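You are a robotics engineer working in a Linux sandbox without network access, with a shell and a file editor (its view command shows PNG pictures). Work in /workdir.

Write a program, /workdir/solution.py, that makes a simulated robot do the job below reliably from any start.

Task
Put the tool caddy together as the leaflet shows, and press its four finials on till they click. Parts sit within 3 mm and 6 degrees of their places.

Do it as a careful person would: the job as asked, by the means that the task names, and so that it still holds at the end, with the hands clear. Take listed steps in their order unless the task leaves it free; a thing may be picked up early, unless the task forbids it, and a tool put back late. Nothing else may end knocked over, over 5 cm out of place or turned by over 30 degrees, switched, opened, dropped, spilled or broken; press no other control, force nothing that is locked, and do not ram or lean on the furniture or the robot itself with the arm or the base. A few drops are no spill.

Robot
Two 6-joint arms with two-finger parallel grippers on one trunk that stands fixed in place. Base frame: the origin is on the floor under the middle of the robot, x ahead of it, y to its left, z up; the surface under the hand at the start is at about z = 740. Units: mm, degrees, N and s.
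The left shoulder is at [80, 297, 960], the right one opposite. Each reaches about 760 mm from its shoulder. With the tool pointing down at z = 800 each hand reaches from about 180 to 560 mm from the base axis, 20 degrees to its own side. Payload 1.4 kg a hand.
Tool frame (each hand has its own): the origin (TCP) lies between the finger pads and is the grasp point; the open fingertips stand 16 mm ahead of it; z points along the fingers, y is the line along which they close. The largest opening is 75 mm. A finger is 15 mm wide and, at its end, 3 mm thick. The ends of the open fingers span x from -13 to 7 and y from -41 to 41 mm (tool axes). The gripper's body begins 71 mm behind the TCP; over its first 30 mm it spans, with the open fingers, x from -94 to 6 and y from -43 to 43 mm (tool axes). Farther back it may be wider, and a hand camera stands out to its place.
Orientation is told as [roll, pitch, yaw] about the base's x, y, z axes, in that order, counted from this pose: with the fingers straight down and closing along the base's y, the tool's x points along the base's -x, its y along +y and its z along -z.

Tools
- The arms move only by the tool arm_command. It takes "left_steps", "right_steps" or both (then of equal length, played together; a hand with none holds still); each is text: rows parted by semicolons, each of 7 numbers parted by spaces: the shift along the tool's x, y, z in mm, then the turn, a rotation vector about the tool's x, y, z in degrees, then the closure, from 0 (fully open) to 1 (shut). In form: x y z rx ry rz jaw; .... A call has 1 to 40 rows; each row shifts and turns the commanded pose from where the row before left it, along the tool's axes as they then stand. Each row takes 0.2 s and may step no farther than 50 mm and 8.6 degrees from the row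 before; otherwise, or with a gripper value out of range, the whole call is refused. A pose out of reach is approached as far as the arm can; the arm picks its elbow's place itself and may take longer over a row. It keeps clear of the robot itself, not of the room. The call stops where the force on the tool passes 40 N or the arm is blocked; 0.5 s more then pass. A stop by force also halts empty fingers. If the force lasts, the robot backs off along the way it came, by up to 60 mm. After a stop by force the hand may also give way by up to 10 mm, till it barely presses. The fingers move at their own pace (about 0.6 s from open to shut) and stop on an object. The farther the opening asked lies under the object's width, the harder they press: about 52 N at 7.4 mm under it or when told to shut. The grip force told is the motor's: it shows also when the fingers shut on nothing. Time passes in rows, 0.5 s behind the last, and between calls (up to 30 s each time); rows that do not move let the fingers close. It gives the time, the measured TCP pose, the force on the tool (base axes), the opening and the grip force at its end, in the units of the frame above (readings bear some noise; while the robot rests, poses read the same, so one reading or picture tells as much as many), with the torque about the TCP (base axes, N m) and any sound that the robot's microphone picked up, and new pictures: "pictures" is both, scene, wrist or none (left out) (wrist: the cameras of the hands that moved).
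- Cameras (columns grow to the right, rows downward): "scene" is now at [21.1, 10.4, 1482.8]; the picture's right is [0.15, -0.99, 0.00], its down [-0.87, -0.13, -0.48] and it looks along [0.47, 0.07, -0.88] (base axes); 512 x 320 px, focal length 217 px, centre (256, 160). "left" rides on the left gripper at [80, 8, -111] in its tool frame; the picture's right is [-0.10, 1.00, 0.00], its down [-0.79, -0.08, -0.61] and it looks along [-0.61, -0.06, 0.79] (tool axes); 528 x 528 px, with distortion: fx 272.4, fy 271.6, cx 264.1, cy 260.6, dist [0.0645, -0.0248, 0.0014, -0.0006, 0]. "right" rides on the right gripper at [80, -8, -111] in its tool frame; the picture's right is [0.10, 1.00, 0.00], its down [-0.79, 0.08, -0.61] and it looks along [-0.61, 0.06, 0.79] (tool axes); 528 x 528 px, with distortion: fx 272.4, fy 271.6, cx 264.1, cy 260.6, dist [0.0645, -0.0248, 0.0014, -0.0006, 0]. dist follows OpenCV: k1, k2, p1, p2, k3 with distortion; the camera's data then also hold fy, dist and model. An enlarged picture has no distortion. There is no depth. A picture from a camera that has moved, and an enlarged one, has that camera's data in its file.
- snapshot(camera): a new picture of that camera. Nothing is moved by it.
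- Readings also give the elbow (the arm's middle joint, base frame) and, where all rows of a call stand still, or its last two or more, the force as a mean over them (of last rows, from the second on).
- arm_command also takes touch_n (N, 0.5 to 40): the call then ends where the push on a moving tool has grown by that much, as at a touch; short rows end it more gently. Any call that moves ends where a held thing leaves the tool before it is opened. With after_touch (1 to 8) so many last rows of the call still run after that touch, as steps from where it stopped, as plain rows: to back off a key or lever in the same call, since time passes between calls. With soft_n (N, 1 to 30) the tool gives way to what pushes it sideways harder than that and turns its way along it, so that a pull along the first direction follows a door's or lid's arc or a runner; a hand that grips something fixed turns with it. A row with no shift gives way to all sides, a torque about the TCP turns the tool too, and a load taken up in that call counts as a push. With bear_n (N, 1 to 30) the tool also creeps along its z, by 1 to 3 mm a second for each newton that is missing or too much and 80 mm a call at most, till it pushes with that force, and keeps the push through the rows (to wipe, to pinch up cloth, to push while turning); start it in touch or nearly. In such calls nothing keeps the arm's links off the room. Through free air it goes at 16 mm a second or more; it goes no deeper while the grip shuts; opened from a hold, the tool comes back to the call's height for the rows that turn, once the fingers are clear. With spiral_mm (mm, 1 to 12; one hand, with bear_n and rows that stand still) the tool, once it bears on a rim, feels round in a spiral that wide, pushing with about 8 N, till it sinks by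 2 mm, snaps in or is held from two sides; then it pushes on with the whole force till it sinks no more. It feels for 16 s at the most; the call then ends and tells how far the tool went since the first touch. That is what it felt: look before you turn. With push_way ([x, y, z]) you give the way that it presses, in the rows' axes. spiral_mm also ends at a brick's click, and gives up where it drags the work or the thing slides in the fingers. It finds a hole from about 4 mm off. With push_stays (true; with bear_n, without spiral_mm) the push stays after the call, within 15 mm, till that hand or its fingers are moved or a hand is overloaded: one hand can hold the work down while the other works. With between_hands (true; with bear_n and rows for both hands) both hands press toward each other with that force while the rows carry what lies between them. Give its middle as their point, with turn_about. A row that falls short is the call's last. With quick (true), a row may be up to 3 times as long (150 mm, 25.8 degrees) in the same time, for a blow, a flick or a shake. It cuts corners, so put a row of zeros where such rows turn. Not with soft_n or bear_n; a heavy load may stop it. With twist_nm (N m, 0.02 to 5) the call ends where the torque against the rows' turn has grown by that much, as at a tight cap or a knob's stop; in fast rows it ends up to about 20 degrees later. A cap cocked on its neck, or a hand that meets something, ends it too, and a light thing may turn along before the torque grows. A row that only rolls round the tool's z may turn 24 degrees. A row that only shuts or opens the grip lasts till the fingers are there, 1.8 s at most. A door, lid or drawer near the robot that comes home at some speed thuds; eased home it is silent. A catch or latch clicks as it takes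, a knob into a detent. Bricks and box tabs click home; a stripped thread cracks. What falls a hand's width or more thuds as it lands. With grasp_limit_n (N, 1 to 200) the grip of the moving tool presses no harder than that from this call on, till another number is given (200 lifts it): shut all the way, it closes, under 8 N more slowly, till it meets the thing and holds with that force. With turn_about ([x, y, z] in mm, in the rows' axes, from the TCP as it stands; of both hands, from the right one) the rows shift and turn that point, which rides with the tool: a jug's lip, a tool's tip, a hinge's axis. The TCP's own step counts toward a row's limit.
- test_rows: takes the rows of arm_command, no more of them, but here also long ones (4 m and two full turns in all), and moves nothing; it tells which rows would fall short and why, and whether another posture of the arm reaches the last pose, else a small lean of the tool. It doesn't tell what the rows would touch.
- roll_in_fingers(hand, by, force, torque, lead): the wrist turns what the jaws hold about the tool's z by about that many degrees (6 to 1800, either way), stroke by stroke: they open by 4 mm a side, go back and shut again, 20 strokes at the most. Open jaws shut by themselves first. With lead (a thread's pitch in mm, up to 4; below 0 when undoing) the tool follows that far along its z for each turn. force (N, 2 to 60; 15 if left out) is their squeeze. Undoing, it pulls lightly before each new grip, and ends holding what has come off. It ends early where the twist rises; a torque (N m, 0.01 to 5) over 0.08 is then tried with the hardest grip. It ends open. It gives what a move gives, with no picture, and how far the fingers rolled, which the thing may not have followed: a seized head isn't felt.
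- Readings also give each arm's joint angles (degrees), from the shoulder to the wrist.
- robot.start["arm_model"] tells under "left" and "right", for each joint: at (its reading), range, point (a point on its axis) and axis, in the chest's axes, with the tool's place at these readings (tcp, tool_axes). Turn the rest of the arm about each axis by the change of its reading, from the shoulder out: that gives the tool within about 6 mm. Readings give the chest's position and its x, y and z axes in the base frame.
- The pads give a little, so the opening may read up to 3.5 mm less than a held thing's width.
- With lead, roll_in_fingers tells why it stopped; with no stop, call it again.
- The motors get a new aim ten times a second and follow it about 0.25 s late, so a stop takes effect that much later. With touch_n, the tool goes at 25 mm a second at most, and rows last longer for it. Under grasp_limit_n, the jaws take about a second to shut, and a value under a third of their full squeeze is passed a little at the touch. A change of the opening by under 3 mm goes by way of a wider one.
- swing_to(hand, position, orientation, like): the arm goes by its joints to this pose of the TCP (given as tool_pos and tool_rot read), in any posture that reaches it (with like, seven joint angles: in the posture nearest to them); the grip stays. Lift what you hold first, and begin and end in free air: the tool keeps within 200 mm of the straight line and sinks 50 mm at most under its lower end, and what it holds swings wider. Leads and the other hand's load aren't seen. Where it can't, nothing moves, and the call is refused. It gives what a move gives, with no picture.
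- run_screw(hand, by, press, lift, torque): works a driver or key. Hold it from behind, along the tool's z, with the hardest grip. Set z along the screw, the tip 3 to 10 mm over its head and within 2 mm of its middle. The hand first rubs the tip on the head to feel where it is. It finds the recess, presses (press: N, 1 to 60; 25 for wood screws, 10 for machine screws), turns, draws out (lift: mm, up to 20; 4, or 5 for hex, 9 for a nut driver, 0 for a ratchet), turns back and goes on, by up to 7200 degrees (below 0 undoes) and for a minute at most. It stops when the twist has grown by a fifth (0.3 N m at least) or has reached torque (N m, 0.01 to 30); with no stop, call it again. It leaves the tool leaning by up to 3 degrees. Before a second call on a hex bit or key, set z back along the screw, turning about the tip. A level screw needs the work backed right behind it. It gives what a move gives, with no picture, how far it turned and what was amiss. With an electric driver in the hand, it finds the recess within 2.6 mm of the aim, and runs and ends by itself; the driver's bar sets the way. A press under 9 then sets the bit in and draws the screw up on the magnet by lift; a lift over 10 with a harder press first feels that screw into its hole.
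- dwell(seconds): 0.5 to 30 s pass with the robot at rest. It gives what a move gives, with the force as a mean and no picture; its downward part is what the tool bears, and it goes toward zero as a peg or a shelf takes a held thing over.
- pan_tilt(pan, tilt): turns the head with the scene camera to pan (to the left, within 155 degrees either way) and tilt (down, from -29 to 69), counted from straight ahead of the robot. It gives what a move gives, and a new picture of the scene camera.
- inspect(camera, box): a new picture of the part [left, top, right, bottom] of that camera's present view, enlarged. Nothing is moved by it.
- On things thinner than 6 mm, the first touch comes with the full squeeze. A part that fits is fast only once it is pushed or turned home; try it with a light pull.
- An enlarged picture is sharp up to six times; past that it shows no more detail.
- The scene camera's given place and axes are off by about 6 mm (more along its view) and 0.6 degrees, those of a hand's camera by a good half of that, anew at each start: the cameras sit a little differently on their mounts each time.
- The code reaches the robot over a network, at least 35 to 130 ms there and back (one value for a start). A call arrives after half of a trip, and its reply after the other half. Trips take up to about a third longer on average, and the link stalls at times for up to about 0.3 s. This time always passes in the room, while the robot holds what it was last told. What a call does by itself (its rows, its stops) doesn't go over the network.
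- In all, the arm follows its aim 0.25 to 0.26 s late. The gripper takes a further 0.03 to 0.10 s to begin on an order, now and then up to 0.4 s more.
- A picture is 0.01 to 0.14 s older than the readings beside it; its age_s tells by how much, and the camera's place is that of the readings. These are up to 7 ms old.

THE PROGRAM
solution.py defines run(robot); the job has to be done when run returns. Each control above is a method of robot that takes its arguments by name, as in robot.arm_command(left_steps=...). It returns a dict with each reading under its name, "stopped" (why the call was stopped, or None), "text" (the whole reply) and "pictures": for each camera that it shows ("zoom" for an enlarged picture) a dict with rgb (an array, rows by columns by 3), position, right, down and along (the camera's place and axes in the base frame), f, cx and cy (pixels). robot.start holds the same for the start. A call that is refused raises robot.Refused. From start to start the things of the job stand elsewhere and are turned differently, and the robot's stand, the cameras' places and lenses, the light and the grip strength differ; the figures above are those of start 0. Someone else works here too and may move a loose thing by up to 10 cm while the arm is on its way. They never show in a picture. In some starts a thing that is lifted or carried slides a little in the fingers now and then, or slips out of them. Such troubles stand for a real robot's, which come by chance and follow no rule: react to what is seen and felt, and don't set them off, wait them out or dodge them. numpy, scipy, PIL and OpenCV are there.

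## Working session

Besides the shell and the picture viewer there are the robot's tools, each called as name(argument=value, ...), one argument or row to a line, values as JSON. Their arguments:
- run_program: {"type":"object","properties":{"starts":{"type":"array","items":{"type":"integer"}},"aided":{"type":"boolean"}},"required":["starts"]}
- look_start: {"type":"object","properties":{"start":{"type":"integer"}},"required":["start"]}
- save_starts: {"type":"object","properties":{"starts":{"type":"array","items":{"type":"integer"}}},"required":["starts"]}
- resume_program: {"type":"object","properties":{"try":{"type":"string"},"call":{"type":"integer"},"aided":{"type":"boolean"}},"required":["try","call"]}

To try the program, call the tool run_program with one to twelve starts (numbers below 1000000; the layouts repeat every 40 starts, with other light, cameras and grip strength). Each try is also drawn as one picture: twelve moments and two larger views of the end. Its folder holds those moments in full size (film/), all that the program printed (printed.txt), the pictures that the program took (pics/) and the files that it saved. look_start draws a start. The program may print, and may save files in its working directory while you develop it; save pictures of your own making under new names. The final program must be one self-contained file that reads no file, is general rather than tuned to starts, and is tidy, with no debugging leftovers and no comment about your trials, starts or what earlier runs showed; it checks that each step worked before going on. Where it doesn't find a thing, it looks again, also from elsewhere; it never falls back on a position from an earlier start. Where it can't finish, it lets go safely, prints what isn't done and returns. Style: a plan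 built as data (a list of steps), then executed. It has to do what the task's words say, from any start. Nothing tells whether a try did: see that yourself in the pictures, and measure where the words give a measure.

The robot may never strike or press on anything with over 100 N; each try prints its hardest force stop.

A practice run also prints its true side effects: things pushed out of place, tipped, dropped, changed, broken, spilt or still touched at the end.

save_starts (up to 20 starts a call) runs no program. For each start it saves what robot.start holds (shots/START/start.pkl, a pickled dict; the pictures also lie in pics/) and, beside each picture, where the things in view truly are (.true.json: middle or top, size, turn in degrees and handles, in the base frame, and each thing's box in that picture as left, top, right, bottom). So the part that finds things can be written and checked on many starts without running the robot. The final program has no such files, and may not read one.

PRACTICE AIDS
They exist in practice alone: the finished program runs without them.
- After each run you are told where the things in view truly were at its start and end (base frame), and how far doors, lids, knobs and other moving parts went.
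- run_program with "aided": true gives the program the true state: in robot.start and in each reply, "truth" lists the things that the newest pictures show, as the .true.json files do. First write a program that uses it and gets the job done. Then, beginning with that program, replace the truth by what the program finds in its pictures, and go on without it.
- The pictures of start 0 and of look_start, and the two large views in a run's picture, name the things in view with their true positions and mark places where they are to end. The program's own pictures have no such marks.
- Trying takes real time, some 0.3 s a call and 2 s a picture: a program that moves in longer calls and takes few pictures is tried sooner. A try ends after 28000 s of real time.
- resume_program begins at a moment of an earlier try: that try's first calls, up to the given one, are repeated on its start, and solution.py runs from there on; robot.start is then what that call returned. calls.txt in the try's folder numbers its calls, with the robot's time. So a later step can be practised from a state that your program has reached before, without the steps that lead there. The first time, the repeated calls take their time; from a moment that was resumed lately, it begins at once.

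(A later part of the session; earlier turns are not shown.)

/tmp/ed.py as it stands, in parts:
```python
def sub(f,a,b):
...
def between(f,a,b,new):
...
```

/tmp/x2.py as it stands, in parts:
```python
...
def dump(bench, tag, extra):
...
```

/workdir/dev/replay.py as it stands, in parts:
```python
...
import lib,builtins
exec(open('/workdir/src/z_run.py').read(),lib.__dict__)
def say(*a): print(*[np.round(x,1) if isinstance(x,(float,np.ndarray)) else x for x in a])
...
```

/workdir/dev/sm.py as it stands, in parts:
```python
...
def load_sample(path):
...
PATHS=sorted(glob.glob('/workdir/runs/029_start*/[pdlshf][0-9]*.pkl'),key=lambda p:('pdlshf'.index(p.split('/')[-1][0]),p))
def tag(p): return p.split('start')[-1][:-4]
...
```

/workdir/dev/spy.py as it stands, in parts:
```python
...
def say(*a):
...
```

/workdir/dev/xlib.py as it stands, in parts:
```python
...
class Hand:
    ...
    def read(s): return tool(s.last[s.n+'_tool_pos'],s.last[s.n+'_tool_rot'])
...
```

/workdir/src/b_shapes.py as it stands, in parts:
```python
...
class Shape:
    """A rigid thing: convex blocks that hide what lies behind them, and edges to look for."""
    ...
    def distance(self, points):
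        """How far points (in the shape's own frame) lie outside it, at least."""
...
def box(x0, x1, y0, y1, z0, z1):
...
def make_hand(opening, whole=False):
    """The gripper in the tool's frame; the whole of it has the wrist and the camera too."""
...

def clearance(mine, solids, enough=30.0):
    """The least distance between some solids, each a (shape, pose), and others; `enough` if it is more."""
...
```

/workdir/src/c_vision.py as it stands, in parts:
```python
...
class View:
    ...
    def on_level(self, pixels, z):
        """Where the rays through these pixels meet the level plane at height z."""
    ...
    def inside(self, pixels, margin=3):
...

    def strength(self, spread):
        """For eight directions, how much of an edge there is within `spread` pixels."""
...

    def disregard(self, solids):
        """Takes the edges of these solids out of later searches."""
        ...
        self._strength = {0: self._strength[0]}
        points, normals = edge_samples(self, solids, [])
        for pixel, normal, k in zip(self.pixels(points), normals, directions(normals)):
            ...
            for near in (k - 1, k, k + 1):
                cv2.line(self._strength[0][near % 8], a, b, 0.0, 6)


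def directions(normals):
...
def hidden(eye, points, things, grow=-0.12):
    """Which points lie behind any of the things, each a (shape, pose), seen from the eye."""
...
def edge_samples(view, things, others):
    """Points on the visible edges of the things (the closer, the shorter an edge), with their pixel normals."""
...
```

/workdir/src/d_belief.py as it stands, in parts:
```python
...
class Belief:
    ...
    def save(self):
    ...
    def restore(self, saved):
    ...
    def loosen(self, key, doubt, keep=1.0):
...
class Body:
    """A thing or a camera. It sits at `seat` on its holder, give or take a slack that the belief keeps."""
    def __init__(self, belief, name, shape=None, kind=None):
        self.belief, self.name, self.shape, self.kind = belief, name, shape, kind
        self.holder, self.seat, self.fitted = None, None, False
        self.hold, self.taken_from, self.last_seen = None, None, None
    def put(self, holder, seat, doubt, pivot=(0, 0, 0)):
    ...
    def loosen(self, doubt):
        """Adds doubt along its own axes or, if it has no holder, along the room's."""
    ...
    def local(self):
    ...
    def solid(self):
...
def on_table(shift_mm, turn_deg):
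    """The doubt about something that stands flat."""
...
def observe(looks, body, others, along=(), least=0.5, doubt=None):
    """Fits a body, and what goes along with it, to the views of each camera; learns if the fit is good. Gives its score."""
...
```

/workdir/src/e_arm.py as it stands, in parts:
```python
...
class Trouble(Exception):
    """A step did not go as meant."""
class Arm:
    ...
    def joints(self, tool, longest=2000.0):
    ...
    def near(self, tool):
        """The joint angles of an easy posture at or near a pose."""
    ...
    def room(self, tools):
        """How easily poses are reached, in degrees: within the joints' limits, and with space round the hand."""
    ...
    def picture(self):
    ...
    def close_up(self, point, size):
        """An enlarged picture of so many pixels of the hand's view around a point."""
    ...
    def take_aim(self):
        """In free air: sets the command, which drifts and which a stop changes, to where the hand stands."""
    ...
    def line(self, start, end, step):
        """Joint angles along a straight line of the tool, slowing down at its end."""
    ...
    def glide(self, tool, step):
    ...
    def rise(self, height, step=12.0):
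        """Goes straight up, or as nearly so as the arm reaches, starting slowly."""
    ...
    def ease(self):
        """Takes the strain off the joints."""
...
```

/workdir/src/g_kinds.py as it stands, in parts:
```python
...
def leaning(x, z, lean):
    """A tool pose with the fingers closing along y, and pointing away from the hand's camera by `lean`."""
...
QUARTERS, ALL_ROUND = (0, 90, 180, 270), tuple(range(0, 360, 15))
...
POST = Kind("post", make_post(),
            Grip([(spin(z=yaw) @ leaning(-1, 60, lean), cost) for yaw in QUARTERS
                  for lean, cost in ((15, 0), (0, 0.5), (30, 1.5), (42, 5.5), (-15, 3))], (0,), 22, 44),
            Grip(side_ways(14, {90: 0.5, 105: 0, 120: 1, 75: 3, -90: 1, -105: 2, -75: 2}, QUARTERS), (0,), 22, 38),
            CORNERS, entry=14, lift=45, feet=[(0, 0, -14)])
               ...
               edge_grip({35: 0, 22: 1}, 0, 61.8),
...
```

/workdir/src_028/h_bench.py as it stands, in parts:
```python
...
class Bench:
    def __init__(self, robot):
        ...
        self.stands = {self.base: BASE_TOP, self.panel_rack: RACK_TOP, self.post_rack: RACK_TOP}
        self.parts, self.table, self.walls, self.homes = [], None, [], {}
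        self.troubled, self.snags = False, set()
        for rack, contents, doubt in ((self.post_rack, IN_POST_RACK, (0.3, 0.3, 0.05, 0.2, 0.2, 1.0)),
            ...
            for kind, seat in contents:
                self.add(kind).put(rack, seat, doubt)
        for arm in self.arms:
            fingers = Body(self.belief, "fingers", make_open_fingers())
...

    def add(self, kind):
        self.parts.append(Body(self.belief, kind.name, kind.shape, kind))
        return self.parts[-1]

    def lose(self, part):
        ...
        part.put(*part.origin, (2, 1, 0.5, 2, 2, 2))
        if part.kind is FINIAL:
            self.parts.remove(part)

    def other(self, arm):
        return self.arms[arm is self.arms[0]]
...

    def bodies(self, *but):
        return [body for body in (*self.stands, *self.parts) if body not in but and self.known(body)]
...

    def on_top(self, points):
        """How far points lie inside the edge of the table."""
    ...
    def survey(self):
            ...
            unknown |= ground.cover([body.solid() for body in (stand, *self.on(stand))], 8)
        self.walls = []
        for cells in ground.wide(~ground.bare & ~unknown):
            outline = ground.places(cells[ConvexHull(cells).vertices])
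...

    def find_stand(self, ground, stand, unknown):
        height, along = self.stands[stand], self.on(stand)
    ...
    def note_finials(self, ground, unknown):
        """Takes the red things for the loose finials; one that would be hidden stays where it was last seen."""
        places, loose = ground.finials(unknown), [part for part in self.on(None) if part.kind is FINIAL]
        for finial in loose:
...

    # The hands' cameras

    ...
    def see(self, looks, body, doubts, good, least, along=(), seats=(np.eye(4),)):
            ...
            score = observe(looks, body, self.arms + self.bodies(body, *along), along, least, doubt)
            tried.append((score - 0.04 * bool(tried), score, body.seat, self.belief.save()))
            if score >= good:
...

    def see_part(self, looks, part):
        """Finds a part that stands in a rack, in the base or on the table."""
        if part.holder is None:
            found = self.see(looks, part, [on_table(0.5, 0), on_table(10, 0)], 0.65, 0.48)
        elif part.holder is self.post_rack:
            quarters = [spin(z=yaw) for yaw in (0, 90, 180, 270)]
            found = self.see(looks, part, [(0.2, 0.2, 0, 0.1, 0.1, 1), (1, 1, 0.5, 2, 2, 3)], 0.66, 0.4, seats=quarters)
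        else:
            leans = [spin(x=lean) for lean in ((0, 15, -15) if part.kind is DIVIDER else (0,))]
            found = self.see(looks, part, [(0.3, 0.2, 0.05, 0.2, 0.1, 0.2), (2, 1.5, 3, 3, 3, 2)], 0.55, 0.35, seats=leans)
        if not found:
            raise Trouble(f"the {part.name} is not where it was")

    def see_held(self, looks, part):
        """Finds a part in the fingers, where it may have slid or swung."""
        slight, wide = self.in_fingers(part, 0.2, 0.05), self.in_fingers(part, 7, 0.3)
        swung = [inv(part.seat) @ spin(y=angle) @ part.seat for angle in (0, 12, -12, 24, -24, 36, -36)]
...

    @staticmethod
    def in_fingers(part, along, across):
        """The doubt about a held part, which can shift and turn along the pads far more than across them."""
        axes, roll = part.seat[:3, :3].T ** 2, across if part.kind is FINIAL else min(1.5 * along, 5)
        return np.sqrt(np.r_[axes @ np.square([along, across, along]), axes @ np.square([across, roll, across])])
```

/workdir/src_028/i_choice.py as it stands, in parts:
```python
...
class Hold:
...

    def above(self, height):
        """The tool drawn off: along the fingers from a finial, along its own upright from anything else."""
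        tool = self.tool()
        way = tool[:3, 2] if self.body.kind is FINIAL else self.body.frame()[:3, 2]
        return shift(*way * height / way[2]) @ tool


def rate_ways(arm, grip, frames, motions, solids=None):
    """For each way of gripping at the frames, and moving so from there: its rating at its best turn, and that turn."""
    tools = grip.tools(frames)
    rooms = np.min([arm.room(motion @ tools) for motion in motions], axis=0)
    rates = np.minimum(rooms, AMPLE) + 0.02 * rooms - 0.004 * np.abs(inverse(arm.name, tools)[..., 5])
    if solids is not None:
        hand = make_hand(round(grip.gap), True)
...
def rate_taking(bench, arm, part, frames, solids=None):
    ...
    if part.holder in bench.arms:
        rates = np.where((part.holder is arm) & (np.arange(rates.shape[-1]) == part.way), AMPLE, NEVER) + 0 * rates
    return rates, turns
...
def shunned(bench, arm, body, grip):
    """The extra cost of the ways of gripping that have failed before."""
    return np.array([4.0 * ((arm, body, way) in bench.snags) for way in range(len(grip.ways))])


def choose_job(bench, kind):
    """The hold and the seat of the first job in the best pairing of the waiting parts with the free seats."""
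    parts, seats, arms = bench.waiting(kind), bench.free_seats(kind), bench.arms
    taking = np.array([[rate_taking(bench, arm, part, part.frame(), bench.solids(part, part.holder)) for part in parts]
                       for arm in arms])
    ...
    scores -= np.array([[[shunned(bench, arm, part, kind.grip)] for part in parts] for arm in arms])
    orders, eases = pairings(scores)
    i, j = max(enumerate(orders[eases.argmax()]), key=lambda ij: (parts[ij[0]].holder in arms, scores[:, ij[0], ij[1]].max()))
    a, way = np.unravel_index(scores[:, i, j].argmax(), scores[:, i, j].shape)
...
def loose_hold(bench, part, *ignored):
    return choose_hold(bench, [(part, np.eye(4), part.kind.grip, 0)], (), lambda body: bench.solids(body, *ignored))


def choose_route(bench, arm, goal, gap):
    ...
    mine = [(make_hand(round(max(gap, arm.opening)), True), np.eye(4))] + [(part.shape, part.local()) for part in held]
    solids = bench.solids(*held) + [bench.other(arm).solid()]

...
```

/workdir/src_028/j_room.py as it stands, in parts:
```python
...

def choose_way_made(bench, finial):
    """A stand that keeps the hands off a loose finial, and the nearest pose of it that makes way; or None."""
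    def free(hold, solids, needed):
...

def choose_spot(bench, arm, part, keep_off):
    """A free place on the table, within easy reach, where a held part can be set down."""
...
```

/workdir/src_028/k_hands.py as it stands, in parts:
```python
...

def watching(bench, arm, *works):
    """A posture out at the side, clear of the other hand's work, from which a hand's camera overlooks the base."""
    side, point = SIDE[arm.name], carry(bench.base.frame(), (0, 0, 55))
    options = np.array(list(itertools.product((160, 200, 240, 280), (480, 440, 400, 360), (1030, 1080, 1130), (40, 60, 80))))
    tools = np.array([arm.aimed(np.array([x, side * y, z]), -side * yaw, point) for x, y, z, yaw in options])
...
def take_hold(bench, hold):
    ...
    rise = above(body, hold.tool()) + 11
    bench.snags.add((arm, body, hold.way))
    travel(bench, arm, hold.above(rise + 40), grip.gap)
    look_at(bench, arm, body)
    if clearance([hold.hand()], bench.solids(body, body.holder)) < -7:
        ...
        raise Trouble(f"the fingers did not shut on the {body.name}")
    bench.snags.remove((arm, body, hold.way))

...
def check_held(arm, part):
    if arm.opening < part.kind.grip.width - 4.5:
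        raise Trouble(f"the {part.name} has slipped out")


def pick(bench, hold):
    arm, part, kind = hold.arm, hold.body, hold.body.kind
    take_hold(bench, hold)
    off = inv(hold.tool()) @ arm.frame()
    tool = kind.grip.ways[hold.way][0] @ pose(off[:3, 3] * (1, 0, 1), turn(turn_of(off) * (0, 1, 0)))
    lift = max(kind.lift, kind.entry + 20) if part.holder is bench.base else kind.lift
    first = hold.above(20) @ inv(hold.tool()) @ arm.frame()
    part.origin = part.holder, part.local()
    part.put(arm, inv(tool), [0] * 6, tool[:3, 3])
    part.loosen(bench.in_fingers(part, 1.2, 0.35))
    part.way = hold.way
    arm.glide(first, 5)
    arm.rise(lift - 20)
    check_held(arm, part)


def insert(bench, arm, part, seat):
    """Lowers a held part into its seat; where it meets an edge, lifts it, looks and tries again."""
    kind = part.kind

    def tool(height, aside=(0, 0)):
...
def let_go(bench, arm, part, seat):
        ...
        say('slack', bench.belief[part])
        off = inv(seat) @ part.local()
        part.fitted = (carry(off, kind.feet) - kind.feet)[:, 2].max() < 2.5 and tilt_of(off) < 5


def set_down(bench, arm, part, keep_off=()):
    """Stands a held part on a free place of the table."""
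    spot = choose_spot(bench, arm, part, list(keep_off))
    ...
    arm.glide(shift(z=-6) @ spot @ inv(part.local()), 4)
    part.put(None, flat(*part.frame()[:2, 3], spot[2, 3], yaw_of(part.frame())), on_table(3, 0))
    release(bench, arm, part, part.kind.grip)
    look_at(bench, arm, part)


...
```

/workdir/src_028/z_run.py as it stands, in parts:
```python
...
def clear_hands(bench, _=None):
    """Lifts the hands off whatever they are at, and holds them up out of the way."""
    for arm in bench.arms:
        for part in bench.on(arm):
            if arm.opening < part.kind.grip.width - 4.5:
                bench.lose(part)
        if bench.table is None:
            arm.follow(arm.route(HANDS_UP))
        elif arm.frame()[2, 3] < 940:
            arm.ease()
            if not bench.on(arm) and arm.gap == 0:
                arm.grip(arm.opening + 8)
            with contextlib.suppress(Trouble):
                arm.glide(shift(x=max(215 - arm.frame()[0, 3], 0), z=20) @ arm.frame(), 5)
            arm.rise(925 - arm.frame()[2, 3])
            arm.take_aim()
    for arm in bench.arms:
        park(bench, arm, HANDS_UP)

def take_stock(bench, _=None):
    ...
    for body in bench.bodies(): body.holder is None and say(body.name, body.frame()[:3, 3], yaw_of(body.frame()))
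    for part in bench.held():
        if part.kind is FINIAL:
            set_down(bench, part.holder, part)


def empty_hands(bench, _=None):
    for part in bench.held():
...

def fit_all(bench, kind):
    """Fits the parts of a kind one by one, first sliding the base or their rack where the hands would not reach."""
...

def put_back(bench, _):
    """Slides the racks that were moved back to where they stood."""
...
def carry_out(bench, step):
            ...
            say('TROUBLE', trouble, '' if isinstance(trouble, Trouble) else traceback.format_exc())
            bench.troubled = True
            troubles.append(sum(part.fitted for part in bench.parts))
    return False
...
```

```bash
cd /workdir; cat > /tmp/e2.py <<'E'
exec(open('/tmp/ed.py').read())
f='h_bench.py'
sub(f,'''        self.parts, self.table, self.walls, self.homes = [], None, [], {}
''','''        self.parts = [Body(self.belief, FINIAL.name, FINIAL.shape, FINIAL) for _ in FINIAL.seats]
        self.table, self.walls, self.homes = None, [], {}
''')
sub(f,'''                self.add(kind).put(rack, seat, doubt)
''','''                self.parts.append(Body(self.belief, kind.name, kind.shape, kind))
                self.parts[-1].put(rack, seat, doubt)
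''')
between(f,'    def add(self, kind):','    def other(self, arm):','''    @staticmethod
    def lose(part):
        part.last_seen = part.frame()
        part.holder = part.seat = None

''')
sub(f,'''    def bodies(self, *but):''','''    def fallen(self):
        return [part for part in self.loose() if part.kind is not FINIAL or tilt_of(part.frame()) > 45]

    def bodies(self, *but):''')
sub(f,'''    def on_top(self, points):''','''    @staticmethod
    def sits_right(part):
        feet = carry(part.local(), part.kind.feet) - carry(part.kind.seats[0], part.kind.feet)
        return feet[:, 2].max() < 2.5 and tilt_of(part.local()) < 5

    def on_top(self, points):''')
between(f,'''        self.walls = []
        for cells''','    def find_stand(','''        if all(part.kind is FINIAL for part in self.on(None)):
            outlines = [ground.places(cells[ConvexHull(cells).vertices]) for cells in ground.wide(~ground.bare & ~unknown)]
            self.walls = [(Shape([[(x, y, z) for x, y in outline for z in (TABLE_Z, TABLE_Z + 280)]]), np.eye(4))
                          for outline in outlines]
        self.note_finials(ground, unknown | ground.cover(self.walls))

''')
between(f,'        places, loose = ground.finials(unknown)','    # The hands','''        places, finials = ground.finials(unknown), [part for part in self.on(None) if part.kind is FINIAL]
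        for finial in filter(self.known, finials):
            cell = np.clip(ground.cells(carry(finial.frame(), [(0, 0, 15)]))[0], 0, np.subtract(ground.size, 1))
            apart = [norm(place - finial.frame()[:2, 3]) for place in places]
            if min(apart, default=99) < 35:
                places.pop(int(np.argmin(apart)))
                finial.loosen(on_table(max(5, min(apart) / 2), 0))
            elif ground.bare[tuple(cell.astype(int))]:
                finial.seat = None
        for finial, place in zip(itertools.filterfalse(self.known, finials), places):
            finial.put(None, shift(*place, TABLE_Z), on_table(9, 0))

''')
sub(f,'''            tried.append((score - 0.04 * bool(tried), score, body.seat, self.belief.save()))''',
'''            tried.append((score - 0.04 * bool(tried) + 0.01 * body.frame()[2, 2], score, body.seat, self.belief.save()))''')
between(f,'    def see_part(self','    def see_held(','''    def see_part(self, looks, part):
        """Finds a part in a rack, in the base, on the table or in the other hand."""
        if part.holder is None and part.kind is FINIAL:
            yaw = 10 * (part in self.fallen())
            found = self.see(looks, part, [on_table(0.5, yaw), on_table(10, yaw)], 0.65, 0.48)
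        elif part.holder is self.post_rack:
            quarters = [spin(z=yaw) for yaw in QUARTERS]
            found = self.see(looks, part, [(0.2, 0.2, 0, 0.1, 0.1, 1), (1, 1, 0.5, 2, 2, 3)], 0.66, 0.4, seats=quarters)
        else:
            leans = [spin(x=lean) for lean in ((0, 13, -13) if part.kind is DIVIDER else (0,))]
            found = self.see(looks, part, [(0.3, 0.2, 0.05, 0.2, 0.1, 0.2), (2, 1.5, 3, 3, 3, 2)], 0.55, 0.35, seats=leans)
        if not found:
            part.last_seen = part.frame() if part.holder in (None, self.base) else None
            raise Trouble(f"the {part.name} is not where it was")

''')
f='i_choice.py'
between(f,'''    def above(self, height):''','def rate_ways','''    def above(self, height):
        """The tool drawn off: along the upright of a thing that stands, else, and from a finial, along the fingers."""
        tool, frame = self.tool(), self.body.frame()
        way = tool[:3, 2] if self.body.kind is FINIAL or tilt_of(frame) > 25 else frame[:3, 2]
        return shift(*way * height / way[2]) @ tool


def steepness(tools):
    """Degrees left till the fingers lean too far from straight down."""
    return 58 - np.degrees(np.arccos(np.clip(-tools[..., 2, 2], -1, 1)))


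''')
sub(f,'''    rates = np.minimum(rooms, AMPLE) + 0.02 * rooms''','''    rates = np.minimum(np.minimum(rooms, steepness(tools)), AMPLE) + 0.02 * rooms''')
sub(f,'''== part.way)''','''== part.hold.way)''')
sub(f,'''    return np.array([4.0 * ((arm, body, way) in bench.snags) for way in range(len(grip.ways))])''','''    return np.array([4.0 * ((arm, body, grip, way) in bench.snags) for way in range(len(grip.ways))])''')
between(f,'def choose_job(','    taking = np.array([[rate_taking(bench, arm, part, part.frame(), bench.solids','''def choose_job(bench, parts):
    """The hold and the seat of the first job in the best pairing of some parts of one kind with the free seats."""
    kind, seats, arms = parts[0].kind, bench.free_seats(parts[0].kind), bench.arms
''')
sub(f,'''    orders, eases = pairings(scores)
''','''    scores[[any(part not in parts for part in bench.on(arm)) for arm in arms]] = 2 * NEVER
    orders, eases = pairings(scores)
''')
sub(f,'''    return choose_hold(bench, [(part, np.eye(4), part.kind.grip, 0)], (), lambda body: bench.solids(body, *ignored))
''','''    grips = [(part, np.eye(4), part.kind.grip, 0), (part, np.eye(4), part.kind.makeshift, 3)]
    return choose_hold(bench, grips, (), lambda body: bench.solids(body, *ignored))


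def choose_hand_over(bench, part):
    """A tool pose in which a hand can offer the part that it holds, and the other hand's hold on it there."""
    giver, taker, grip, giving = part.holder, bench.other(part.holder), part.kind.grip, inv(part.local())
    places = list(itertools.product((280, 330, 380, 430), range(-160, 161, 80), (870, 910, 950)))
    tilts = [spin(*turned_by) for tilt in (20, -20, 35, -35) for turned_by in ((tilt, 0), (0, tilt))]
    frames = np.array([flat(*place, yaw) @ tilt @ shift(*-part.shape.middle)
                       for place in places for yaw in range(0, 360, 20) for tilt in [np.eye(4)] + tilts])
    offers = np.minimum(giver.room(frames @ giving), giver.room(frames @ giving @ shift(z=-50)))
    frames, offers = frames[offers > 4], offers[offers > 4]
    seats = bench.base.frame() @ np.array(bench.free_seats(part.kind))
    merits = np.minimum(rate_setting(taker, part.kind, seats)[0].max(0), EASY) - grip.costs - shunned(bench, taker, part, grip)
    hands = [make_hand(round(gap), True) for gap in (part.hold.grip.gap, grip.gap)]
    options = []
    for way, yaw in itertools.product(range(len(grip.ways)), grip.turns):
        taking = spin(z=yaw) @ grip.ways[way][0]
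        apart, tools = clearance([(hands[0], giving)], [(hands[1], taking)], 12), frames @ taking
        wrists = SIDE[giver.name] * (frames @ (giving - taking) @ np.r_[-TCP_FROM_WRIST, 1])[:, 1]
        rooms = np.min([offers, taker.room(tools), taker.room(tools @ shift(z=-80)), steepness(tools) - 10, wrists / 12], axis=0)
        scores = np.minimum(rooms, AMPLE) + 0.05 * rooms + apart / 2 + merits[way]
        options += [(scores[k], k, way, yaw) for k in np.argsort(-scores)[:40] if rooms[k] > 3 and apart > 3]
    for score, k, way, yaw in sorted(options, reverse=True):
        offer = frames[k] @ giving
        solids = [(hands[0], offer), (hands[1], frames[k] @ spin(z=yaw) @ grip.ways[way][0]), (part.shape, frames[k])]
        if clearance(solids, bench.solids(part)) > 25:
            return offer, Hold(score, taker, part, grip, way, spin(z=yaw))
    raise Trouble(f"the {part.name} cannot be handed over")
''')
sub(f,'''[bench.other(arm).solid()]''','''[bench.other(arm).solid(whole=True)]''')
f='j_room.py'
sub(f,'''def choose_way_made(bench, finial):
    """A stand that keeps the hands off a loose finial, and the nearest pose of it that makes way; or None."""''','''def choose_way_made(bench, part):
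    """A stand that keeps the hands off a part on the table, and the nearest pose of it that makes way; or None."""''')
s=open('/workdir/src/'+f).read(); i=s.index('def choose_way_made'); j=s.index('def choose_spot')
open('/workdir/src/'+f,'w').write(s[:i]+s[i:j].replace('finial','part')+s[j:])
sub(f,'''    if not free(loose_hold(bench, part), bench.solids(part), 3):''','''    if lowest(part.solid()) < TABLE_Z + 6 and not free(loose_hold(bench, part), bench.solids(part), 3):''')
between(f,'def choose_spot(',None,'''def resting(part):
    """How a held part can come to rest on the table: as nearly upright as the hand can lean, or else as it was found."""
    lean = np.degrees(np.arctan2(-part.local()[0, 2], -part.local()[2, 2]))
    upright = part.hold.grip is part.kind.grip or part.kind is FINIAL
    frame = leaning(0, 0, np.clip(lean, -37, 45) if upright else 0) @ part.local()
    return shift(*-carry(frame, part.shape.middle)[:2], -lowest((part.shape, frame))) @ frame


def choose_spot(bench, arm, part, keep_off):
    """A free place on the table, within easy reach, where a held part can be set down."""
    kind, spots = part.kind, np.array(list(itertools.product(range(230, 520, 25), range(-450, 451, 25), [TABLE_Z + 10])), float)
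    solids = bench.solids(part) + keep_off
    free = np.min([shape.distance(carry(inv(frame), spots)) for shape, frame in solids] + [bench.on_top(spots) + 20], axis=0)
    frames, motions = np.array([shift(x, y, TABLE_Z) for x, y, _ in spots]), (np.eye(4), shift(z=35))
    grip = dataclasses.replace(part.hold.grip, ways=[(resting(part) @ inv(part.local()), 0)], turns=ALL_ROUND)
    values = np.minimum(rate_ways(arm, grip, frames, motions)[0][:, 0], EASY)
    values += np.max([rate_setting(each, FINIAL, frames)[0].min(1) for each in bench.arms], axis=0) / 4
    values += np.minimum(free - kind.feet[-1][0], 65) / 6 - np.abs(spots[:, 1]) / 150
    for least, k in itertools.product((10, 4), np.argsort(-np.where(free - kind.feet[-1][0] / 2 > 35, values, -np.inf))[:30]):
        (rate,), (turn_there,) = rate_ways(arm, grip, frames[k], motions, bench.solids(part))
        if rate > least:
            return frames[k] @ spin(z=turn_there) @ resting(part)
    raise Trouble(f"there is no free place for the {part.name}")
''')
sub('b_shapes.py','def clearance(','''def lowest(solid):
    return carry(solid[1], solid[0].corners)[:, 2].min()


def clearance(''')
f='k_hands.py'
sub(f,'''def watching(bench, arm, *works):
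    """A posture out at the side, clear of the other hand's work, from which a hand's camera overlooks the base."""
    side, point = SIDE[arm.name], carry(bench.base.frame(), (0, 0, 55))
''','''def watching(bench, arm, *works, point=None):
    """A posture out at the side, clear of the other hand's work, from which a hand overlooks a point or the base."""
    side, point = SIDE[arm.name], carry(bench.base.frame(), (0, 0, 55)) if point is None else point
''')
sub(f,'''    bench.snags.add((arm, body, hold.way))
    travel(bench, arm, hold.above(rise + 40), grip.gap)
''','''    bench.snags.add((arm, body, grip, hold.way))
    if body.holder in bench.arms:
        go(bench, arm, arm.near(hold.above(rise + 30)), grip.gap)
    else:
        travel(bench, arm, hold.above(rise + 40), grip.gap)
''')
sub(f,'bench.snags.remove((arm, body, hold.way))','bench.snags.remove((arm, body, grip, hold.way))')
sub(f,'''    if arm.opening < part.kind.grip.width - 4.5:
        raise''','''    if arm.opening < part.hold.grip.width - 4.5:
        raise''')
between(f,'def pick(bench, hold):','def insert(','''def pick(bench, hold):
    """Takes a part from where it stands or lies, or from the other hand."""
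    arm, part, kind = hold.arm, hold.body, hold.body.kind
    take_hold(bench, hold)
    off = inv(hold.tool()) @ arm.frame()
    tool = hold.grip.ways[hold.way][0] @ pose(off[:3, 3] * (1, 0, 1), turn(turn_of(off) * (0, 1, 0)))
    first = hold.above(20) @ inv(hold.tool()) @ arm.frame()
    giver, given, part.hold, part.taken_from = part.holder, part.hold, hold, part.frame()
    part.put(arm, inv(tool), [0] * 6, tool[:3, 3])
    part.loosen(bench.in_fingers(part, 1.2, 0.35))
    if giver in bench.arms:
        giver.grip(given.grip.gap)
        giver.glide(giver.frame() @ shift(z=-50), 6)
    else:
        arm.glide(first, 5)
        arm.rise((max(kind.lift, kind.entry + 20) if giver in (None, bench.base) else kind.lift) - 20)
    check_held(arm, part)


''')
sub(f,'''        off = inv(seat) @ part.local()
        part.fitted = (carry(off, kind.feet) - kind.feet)[:, 2].max() < 2.5 and tilt_of(off) < 5
''','''        part.fitted = bench.sits_right(part)
''')
sub(f,'''    """Stands a held part on a free place of the table."""''','''    """Sets a held part on a free place of the table; a finial that is let go there at a slant rights itself."""''')
sub(f,'''    part.put(None, flat(*part.frame()[:2, 3], spot[2, 3], yaw_of(part.frame())), on_table(3, 0))
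    release(bench, arm, part, part.kind.grip)
    look_at(bench, arm, part)
''','''    part.put(None, shift(*part.frame()[:2, 3], TABLE_Z) if part.kind is FINIAL else spot, on_table(3, 0))
    release(bench, arm, part, part.hold.grip)
    if part.kind is FINIAL:
        look_at(bench, arm, part)
''')
E
python /tmp/e2.py
cat > src/l_fallen.py <<'E'
# ----------------------------------------------------------------------------
# Parts that have fallen: finding them, and getting them back into a hand
# ----------------------------------------------------------------------------

VOXEL, VOXELS = 5.0, np.array([72, 72, 42])
ATTITUDES = [spin(z=yaw) @ spin(x=tilt) @ spin(y=end) for yaw in range(0, 360, 12) for tilt in range(0, 91, 15) for end in QUARTERS]
ON_ITS_SIDE = [spin(z=yaw) @ shift(z=12.2) @ spin(y=105) @ shift(z=-11) for yaw in range(0, 360, 45)]


def look_round(bench, point, reach):
    """Enlarged views round a point from the head and from each free hand, with their bearings taken from a stand."""
    stand = min(bench.stands, key=lambda stand: norm(stand.frame()[:3, 3] - point) - 100 * (stand is bench.base))
    for arm in bench.arms:
        park(bench, arm, HANDS_UP)
    looks = {bench.head: [bench.head_picture(bench.overview, point + box(-reach, reach, -reach, reach, 0, 0))]}
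    for arm in [arm for arm in bench.arms if not bench.on(arm)]:
        park(bench, arm, watching(bench, arm, point=point))
        bench.see_stand({arm.camera: [arm.picture()]}, stand)
        looks[arm.camera] = [arm.close_up(point, int(2 * reach * arm.lens.f[0] / norm(arm.camera.frame()[:3, 3] - point)))]
    bench.see_stand(looks, stand)
    return looks


def strange_edges(bench, view, part, points):
    """For eight directions, how much edge that nothing known accounts for shows at each point, in per cent."""
    solids, eye = [body.solid() for body in bench.arms + bench.bodies(part)], view.frame[:3, 3]
    view.disregard(solids)
    pixels = view.pixels(points)
    behind = view.on_level(pixels, TABLE_Z)
    seen = view.inside(pixels) & (bench.on_top(behind) > 10) & ~hidden(eye, behind, bench.walls, 10)
    seen[seen] = ~np.concatenate([hidden(eye, some, solids, -2) for some in np.array_split(points[seen], 20)])
    at = np.clip(np.round(pixels), 0, view.size - 1).astype(int)
    return np.where(seen, 100 * view.strength(9)[:, at[:, 1], at[:, 0]] - 30, -5).astype(np.int16)


def scan(bench, views, part, point):
    """The rough poses round a point that best explain the strange edges, and in which the part rests on something."""
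    shape, pad = part.shape, int(part.shape.radius / VOXEL) + 2
    grid = np.r_[point[:2] - VOXEL * VOXELS[:2] / 2, TABLE_Z] + VOXEL * np.indices(VOXELS).reshape(3, -1).T
    volumes = [np.pad(strange_edges(bench, view, part, grid).reshape(8, *VOXELS), [(0, 0)] + [(pad, pad)] * 3,
                      constant_values=-60) for view in views]
    found = []
    for attitude in ATTITUDES:
        frame, total = shift(*point) @ attitude @ shift(*-shape.middle), np.zeros(VOXELS, np.int16)
        for view, volume in zip(views, volumes):
            points, normals = edge_samples(view, [(shape, frame)], [])
            keep = np.linspace(0, len(points) - 1, 30 * bool(len(points))).astype(int)
            for (x, y, z), k in zip(np.round((points[keep] - point) / VOXEL).astype(int) + pad, directions(normals[keep])):
                total += volume[k, x:x + VOXELS[0], y:y + VOXELS[1], z:z + VOXELS[2]]
        found.append((total.max(), shift(*grid[total.argmax()] - point) @ frame))
    frames, bounds = [], []
    for _, frame in sorted(found, key=lambda pair: -pair[0])[:200]:
        bound = np.percentile(carry(frame, shape.corners), (0, 100), axis=0)
        if (len(frames) < 6 and all(np.abs(bound - other).max() > 14 for other in bounds)
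                and min(bound[0, 2] - TABLE_Z, clearance([(shape, frame)], bench.solids(part))) < 8):
            frames.append(frame)
            bounds.append(bound)
    return frames


def place_at_best(bench, looks, part, frames, doubt, least=0.58):
    """Leaves a part loose at the pose that fits best near any of these; tells if one fits, else all stays as it was."""
    old, saved = (part.holder, part.seat, part.pivot), bench.belief.save()
    part.put(None, np.eye(4), [0] * 6, part.shape.middle)
    if bench.see(looks, part, [doubt], 1, least, seats=frames):
        return True
    part.holder, part.seat, part.pivot = old
    bench.belief.restore(saved)
    return False


def find_finial(bench, finial):
    """Finds out whether a finial has landed on a post, or else where on the table, and which way up."""
    if not bench.known(finial):
        looks = look_round(bench, carry(bench.base.frame(), (0, 0, 70)), 130)
        seats = [bench.target(FINIAL, seat) @ shift(z=2) for seat in bench.free_seats(FINIAL)]
        if place_at_best(bench, looks, finial, seats, (1, 1, 3, 3, 3, 0)):
            return True
        search_finials(bench, len(bench.free_seats(FINIAL)))
    if not bench.known(finial):
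        return False
    spot = shift(*carry(finial.frame(), finial.shape.middle)[:2], TABLE_Z)
    frames = [spot] + [spot @ side for side in ON_ITS_SIDE]
    return place_at_best(bench, look_round(bench, spot[:3, 3], 150), finial, frames, on_table(6, 20), 0.45)


def find_fallen(bench, part):
    """Searches for a post or a board round the place where it was last seen, and then to either side."""
    middle = shift(*part.shape.middle)
    alike = [middle @ spin(y=end) @ spin(z=yaw) @ inv(middle) for end in (0, 180) for yaw in (QUARTERS if part.kind is POST else [0])]
    likely = [part.last_seen, part.taken_from] + [bench.base.frame() @ seat for seat in bench.free_seats(part.kind)]
    for aside in (0, 150, -150):
        point = np.r_[carry(part.last_seen, part.shape.middle)[:2] + (0, aside), TABLE_Z + 40]
        looks = look_round(bench, point, 175)
        rough = scan(bench, [view for view, in looks.values()], part, point)
        if place_at_best(bench, looks, part, [frame @ other for frame in rough for other in alike] + likely, (4, 4, 4, 5, 5, 5), 0.5):
            if place_at_best(bench, looks, part, [part.frame() @ other for other in alike], (2, 2, 2, 2, 2, 2)):
                return True
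            part.seat = None
    return False


def find_missing(bench):
    for part in bench.parts:
        if part.last_seen is not None:
            part.fitted = False
            if (find_finial if part.kind is FINIAL else find_fallen)(bench, part) or bench.known(part):
                say('FOUND', part.name, carry(part.frame(), part.shape.middle), part.frame()[:3, 2])
                part.last_seen = None
            elif part.kind is not FINIAL:
                raise Trouble(f"a fallen {part.name} is not to be seen")


def take_up(bench, part):
    """Takes a fallen part: straight into the grip for fitting if it still stands, else by a makeshift one."""
    hold, _ = choose_job(bench, [part])
    if hold.score < 0:
        way_made = choose_way_made(bench, part)
        if way_made:
            slide(bench, *way_made)
            bench.lose(part)
            find_missing(bench)
        hold = loose_hold(bench, part)
    if hold is None:
        raise Trouble(f"the fallen {part.name} is out of reach")
    say('TAKE UP', part.name, hold.score, hold.arm.name, hold.grip is part.kind.grip, hold.way, hold.tool()[:3, 3], hold.tool()[:3, 2])
    pick(bench, hold)


def regrip(bench, part):
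    """From a makeshift grip: hands a post or a board over to the other hand, and stands a finial upright."""
    giver = part.holder
    if part.kind is FINIAL:
        set_down(bench, giver, part)
        if not find_finial(bench, part) or part in bench.fallen():
            raise Trouble("the finial does not stand up")
    else:
        bench.see_held({giver.camera: [giver.picture()]}, part)
        offer, hold = choose_hand_over(bench, part)
        say('HAND OVER', hold.score, hold.way, offer[:3, 3], offer[:3, 2], giver.joints(offer))
        travel(bench, giver, offer)
        check_held(giver, part)
        bench.see_held({giver.camera: [giver.picture()]}, part)
        pick(bench, hold)


def check_dividers(bench):
    """A knock leaves a divider leaning in its slot; it then has to be set anew."""
    dividers = [part for part in bench.on(bench.base) if part.kind is DIVIDER and part.fitted]
    if dividers and bench.free_seats(HANDLE):
        looks = look_round(bench, carry(bench.base.frame(), (0, 0, 40)), 130)
        for part in dividers:
            bench.see_part(looks, part)
            part.fitted = bench.sits_right(part)
            say('divider', part.fitted, part.local()[:3, 3], tilt_of(part.local()))
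    bench.shaken = False


def recover(bench):
    if not bench.held() and bench.fallen():
        take_up(bench, bench.fallen()[0])
    for part in bench.held():
        if part.hold.grip is part.kind.makeshift:
            regrip(bench, part)
    if bench.shaken:
        check_dividers(bench)
E
cat > /tmp/e3.py <<'E'
exec(open('/tmp/ed.py').read())
f='z_run.py'
sub(f,'''    for arm in bench.arms:
        for part in bench.on(arm):
            if arm.opening < part.kind.grip.width - 4.5:
                bench.lose(part)
''','''    for part in bench.held():
        if part.holder.opening < part.hold.grip.width - 4.5:
            bench.lose(part)
    arms = sorted(bench.arms, key=lambda arm: len(bench.on(arm)))
    for arm in arms:
''')
sub(f,'''        elif arm.frame()[2, 3] < 940:
            arm.ease()
            if not bench.on(arm) and arm.gap == 0:
                arm.grip(arm.opening + 8)
            with contextlib.suppress(Trouble):
                arm.glide(shift(x=max(215 - arm.frame()[0, 3], 0), z=20) @ arm.frame(), 5)
            arm.rise(925 - arm.frame()[2, 3])
            arm.take_aim()
    for arm in bench.arms:
''','''        elif arm.frame()[2, 3] < 940 or abs(arm.frame()[1, 3]) < 220:
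            with contextlib.suppress(Trouble):
                arm.ease()
            if not bench.on(arm) and arm.gap == 0:
                arm.grip(arm.opening + 8)
            with contextlib.suppress(Trouble):
                arm.glide(shift(x=max(215 - arm.frame()[0, 3], 0), z=20) @ arm.frame(), 5)
            arm.rise(max(925 - arm.frame()[2, 3], 30))
            arm.take_aim()
    for arm in arms:
''')
sub(f,'''        if part.kind is FINIAL:
            set_down(bench, part.holder, part)
''','''        if part.kind is FINIAL:
            set_down(bench, part.holder, part)
    find_missing(bench)
''')
between(f,'def fit_all(','def put_back(','''def fit_one(bench, kind):
    """Fits a part of a kind, first sliding the base or its rack where the hands would not reach."""
    if kind is FINIAL:
        search_finials(bench, 1)
    if not bench.waiting(kind):
        raise Trouble(f"a {kind.name} is not to be seen")
    for stand in dict.fromkeys([bench.base] + [part.holder for part in bench.waiting(kind)]):
        motion = choose_slide(bench, stand, kind) if stand in bench.stands else None
        if motion is not None:
            slide(bench, stand, motion @ stand.frame())
    hold, seat = choose_job(bench, bench.waiting(kind))
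    awkward = hold.score < 4 or kind.grip.costs[hold.way] > 4
    if kind is FINIAL and awkward and bring_out(bench, hold.body):
        hold, seat = choose_job(bench, bench.waiting(kind))
    arm, part = hold.arm, hold.body
    say('JOB', kind.name, hold.score, arm.name, part.frame()[:3, 3], kind.grip.ways[hold.way][0][:3, 3], 'lean', np.degrees(np.arccos(-kind.grip.ways[hold.way][0][2, 2])), seat[:3, 3])
    if hold.score < -9:
        raise Trouble(f"a {kind.name} or its seat is out of reach")
    if part.holder is not arm:
        pick(bench, hold)
    insert(bench, arm, part, seat)
    let_go(bench, arm, part, seat)
    if not part.fitted:
        raise Trouble(f"the {kind.name} does not sit right")


def fit_all(bench, kind):
    """Fits the parts of a kind one by one, after putting right what has fallen or come loose."""
    bench.shaken |= kind is HANDLE
    while bench.free_seats(kind):
        recover(bench)
        fit_one(bench, next(filter(bench.free_seats, KINDS)))


''')
sub(f,'''            bench.troubled = True
            troubles''','''            bench.troubled = bench.shaken = True
            troubles''')
sub('h_bench.py','self.troubled, self.snags = False, set()','self.troubled, self.shaken, self.snags = False, False, set()')
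sub('d_belief.py','self.holder, self.seat, self.fitted = None, None, False','self.holder, self.seat, self.pivot, self.fitted = None, None, None, False')
E
python /tmp/e3.py; ./build.sh dev; grep -n "\.way\b" src/*.py | grep -v "self.way" | cut -c1-140; grep -n "origin\|parts.remove\|\.add(" src/*.py | cut -c1-140
```

```text
2315 solution.py
src/i_choice.py:57:        rates = np.where((part.holder is arm) & (np.arange(rates.shape[-1]) == part.hold.way), AMPLE, NEVER) + 0 * rates
src/k_hands.py:60:    bench.snags.add((arm, body, grip, hold.way))
src/k_hands.py:93:    bench.snags.remove((arm, body, grip, hold.way))
src/k_hands.py:114:    tool = hold.grip.ways[hold.way][0] @ pose(off[:3, 3] * (1, 0, 1), turn(turn_of(off) * (0, 1, 0)))
src/l_fallen.py:126:    say('TAKE UP', part.name, hold.score, hold.arm.name, hold.grip is part.kind.grip, hold.way, hold.tool()[:3, 3], hold
src/l_fallen.py:140:        say('HAND OVER', hold.score, hold.way, offer[:3, 3], offer[:3, 2], giver.joints(offer))
src/z_run.py:62:    awkward = hold.score < 4 or kind.grip.costs[hold.way] > 4
src/z_run.py:66:    say('JOB', kind.name, hold.score, arm.name, part.frame()[:3, 3], kind.grip.ways[hold.way][0][:3, 3], 'lean', np.degrees(
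src/b_shapes.py:72:    """Its origin is the middle of its top."""
src/b_shapes.py:82:    """Its origin is the middle of its shoulder; the grooves face +x and +y."""
src/b_shapes.py:91:    """A 6 mm board from its outline and convex pieces in x and z; its origin is the middle of its lower edge."""
src/b_shapes.py:122:    """Its origin is the middle of its top."""
src/b_shapes.py:129:    """Its origin is the middle of its foot."""
src/c_vision.py:131:    """Rigid motions for rows of (shift, turn in radians) about the origin."""
src/k_hands.py:60:    bench.snags.add((arm, body, grip, hold.way))
```

```bash
cd /workdir; cat > /tmp/e4.py <<'E'
exec(open('/tmp/ed.py').read())
f='c_vision.py'
between(f,'    def strength(self, spread):','''        points, normals = edge_samples(self, solids, [])''','''    @functools.cached_property
    def edges(self):
        """For eight directions, how much of an edge there is at each pixel."""
        soft = cv2.GaussianBlur(np.sqrt(self.level) * 110, (0, 0), 0.9)
        gx, gy = (cv2.Sobel(soft, cv2.CV_32F, dx, 1 - dx, scale=0.125) for dx in (1, 0))
        xx, xy, yy = (gx * gx).sum(2), (gx * gy).sum(2), (gy * gy).sum(2)
        maps = [np.sqrt(np.maximum(xx * c * c + 2 * xy * c * s + yy * s * s, 0))
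                for c, s in ((np.cos(a), np.sin(a)) for a in np.arange(8) * np.pi / 8)]
        maps = [np.maximum(maps[k] - 1.5 * maps[(k + 4) % 8], 0) ** 2 for k in range(8)]
        return [(m / (m + 12.0)).astype(np.float32) for m in maps]

    def strength(self, spread):
        """The same within `spread` pixels."""
        if spread not in self._strength:
            disc = cv2.getStructuringElement(cv2.MORPH_ELLIPSE, (2 * int(spread / 2 + 0.5) + 1,) * 2)
            maps = np.array([cv2.GaussianBlur(cv2.dilate(m, disc), (0, 0), spread / 2) for m in self.edges])
            maps[:, [0, -1]] = maps[:, :, [0, -1]] = 0.15
            self._strength[spread] = maps
        return self._strength[spread]

    def disregard(self, solids):
        """Takes the edges of these solids out of later searches."""
        self._strength = {}
''')
sub(f,'cv2.line(self._strength[0][near % 8]','cv2.line(self.edges[near % 8]')
f='l_fallen.py'
sub(f,'''    bench.see_stand(looks, stand)
    return looks
''','''    bench.see_stand(looks, stand)
    for camera, (view,) in looks.items():
        view.frame = camera.frame()
    return looks
''')
between(f,'def place_at_best','def find_finial','''def look_alikes(part):
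    """The turns about its middle after which a part looks much the same."""
    middle, ends = shift(*part.shape.middle), [0] if part.kind is FINIAL else [0, 180]
    return [middle @ spin(y=end) @ spin(z=yaw) @ inv(middle) for end in ends for yaw in (QUARTERS if part.kind is POST else [0])]


def place_at_best(bench, looks, part, frames, doubt, least):
    """Leaves a part loose at the pose that fits best near any of these; tells if one fits, else all stays as it was."""
    old, saved = (part.holder, part.seat, part.pivot), bench.belief.save()
    for needed in (least - 0.12, least):
        part.put(None, np.eye(4), [0] * 6, part.shape.middle)
        if not bench.see(looks, part, [doubt], 1, needed, seats=[frame @ other for frame in frames for other in look_alikes(part)]):
            part.holder, part.seat, part.pivot = old
            bench.belief.restore(saved)
            return False
        frames = [part.frame()]
    return True


''')
sub(f,'(1, 1, 3, 3, 3, 0)):','(1, 1, 3, 3, 3, 0), 0.55):')
between(f,'''    middle = shift(*part.shape.middle)
    alike''','''    likely =''','')
between(f,'''        if place_at_best(bench, looks, part, [frame @ other for frame in rough''','def find_missing','''        if place_at_best(bench, looks, part, rough + likely, (4, 4, 4, 5, 5, 5), 0.57):
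            return True
    return False


''')
sub('z_run.py','arm.rise(max(925 - arm.frame()[2, 3], 30))','arm.rise(max(925 - arm.frame()[2, 3], 60))')
E
python /tmp/e4.py; ./build.sh dev; cd dev; cat > se3.py <<'E'
from sm import *
import lib,builtins
def say(*a): pass
lib.say=say
def true_of(b, e):
    key={'post':'post','divider':'divider','long panel':'long','short panel':'short','handle board':'handle','finial':'finial'}[e['part'].name]
    mine=[carry(p.frame(),p.shape.middle) for p in b.parts if p.name==e['part'].name and b.known(p)]
    return [t for t in (e['truth'] or []) if key in t['name'] and all(norm(np.array(t['centre'])-m)>11 for m in mine)]
def setup(p):
    b,e=load_sample(p)
    for x in b.parts+[e['part']]: x.shape=x.kind.shape; x.hold=x.taken_from=x.last_seen=None
    b.snags=set(); e['part'].holder=e['part'].seat=None
    cams={'head':b.head,'left':b.arms[0].camera,'right':b.arms[1].camera}
    looks={c:[e['views'][n]] for n,c in cams.items()}
    for c in looks: looks[c][0].frame=c.frame()
    return b,e,looks
if __name__=='__main__':
    k0=int(sys.argv[1])
    for p in [p for p in PATHS if tag(p).split('/')[1][0]!='f' and (len(sys.argv)<3 or tag(p) in sys.argv[2:])][k0::2]:
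        b,e,looks=setup(p); part=e['part']; t0=time.time(); b.parts.append(part)
        point=np.r_[carry(e['last'],part.shape.middle)[:2],780]
        rough=scan(b,[v for v, in looks.values()],part,point); t1=time.time()
        ok=place_at_best(b,looks,part,rough,(4,4,4,5,5,5),0.57)
        print(tag(p),f'{t1-t0:.0f}+{time.time()-t1:.0f}s',[(t['centre'],t['tilt']) for t in true_of(b,e)],ok and (carry(part.frame(),part.shape.middle).round(0),part.frame()[:3,2],round(observe(looks,part,b.arms+b.bodies(part)),2)),flush=True)
        if ok: pickle.dump(part.frame(),open(p[:-4]+'.pose','wb'))
E
export OMP_NUM_THREADS=1 OPENBLAS_NUM_THREADS=1; L="0/p1 0/p2r 1/p2 1/p4 5/p3 7/p4 0/l1r 13/s1 19/h1 1/d1r 7/d1 5/d1"; python se3.py 0 $L > /tmp/o0 2>&1 & python se3.py 1 $L > /tmp/o1 2>&1; wait; cat /tmp/o0 /tmp/o1
```

```text
2323 solution.py
0/p1 37+63s [] (array([440.,  -3., 768.]), array([0.95, 0.3 , 0.01]), 0.79)
1/p2 25+46s [] (array([266.,  88., 804.]), array([ 0., -0.,  1.]), 0.88)
5/p3 24+44s [] (array([468., 185., 752.]), array([ 0.43, -0.9 ,  0.01]), 0.83)
1/d1r 21+13s [] (array([359., 388., 777.]), array([-0.,  0.,  1.]), 0.79)
7/d1 29+11s [([373.0, 23.0, 783.0], 20)] False
13/s1 29+10s [([422.0, 136.0, 755.0], 103)] False
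0/p2r 32+57s [([441.0, -3.0, 767.0], 90)] (array([ 410., -279.,  795.]), array([ 0., -0.,  1.]), 0.76)
1/p4 29+42s [([199.0, 142.0, 756.0], 101)] (array([440.,  80., 804.]), array([ 0., -0.,  1.]), 0.85)
7/p4 25+46s [] (array([492.,  14., 752.]), array([ 0.19, -0.98,  0.  ]), 0.81)
5/d1 22+11s [([313.0, 135.0, 783.0], 17)] False
0/l1r 22+9s [] (array([469., 342., 784.]), array([ 0.65, -0.11,  0.75]), 0.82)
19/h1 31+17s [] (array([305.,  75., 843.]), array([0., 0., 1.]), 0.63)
```

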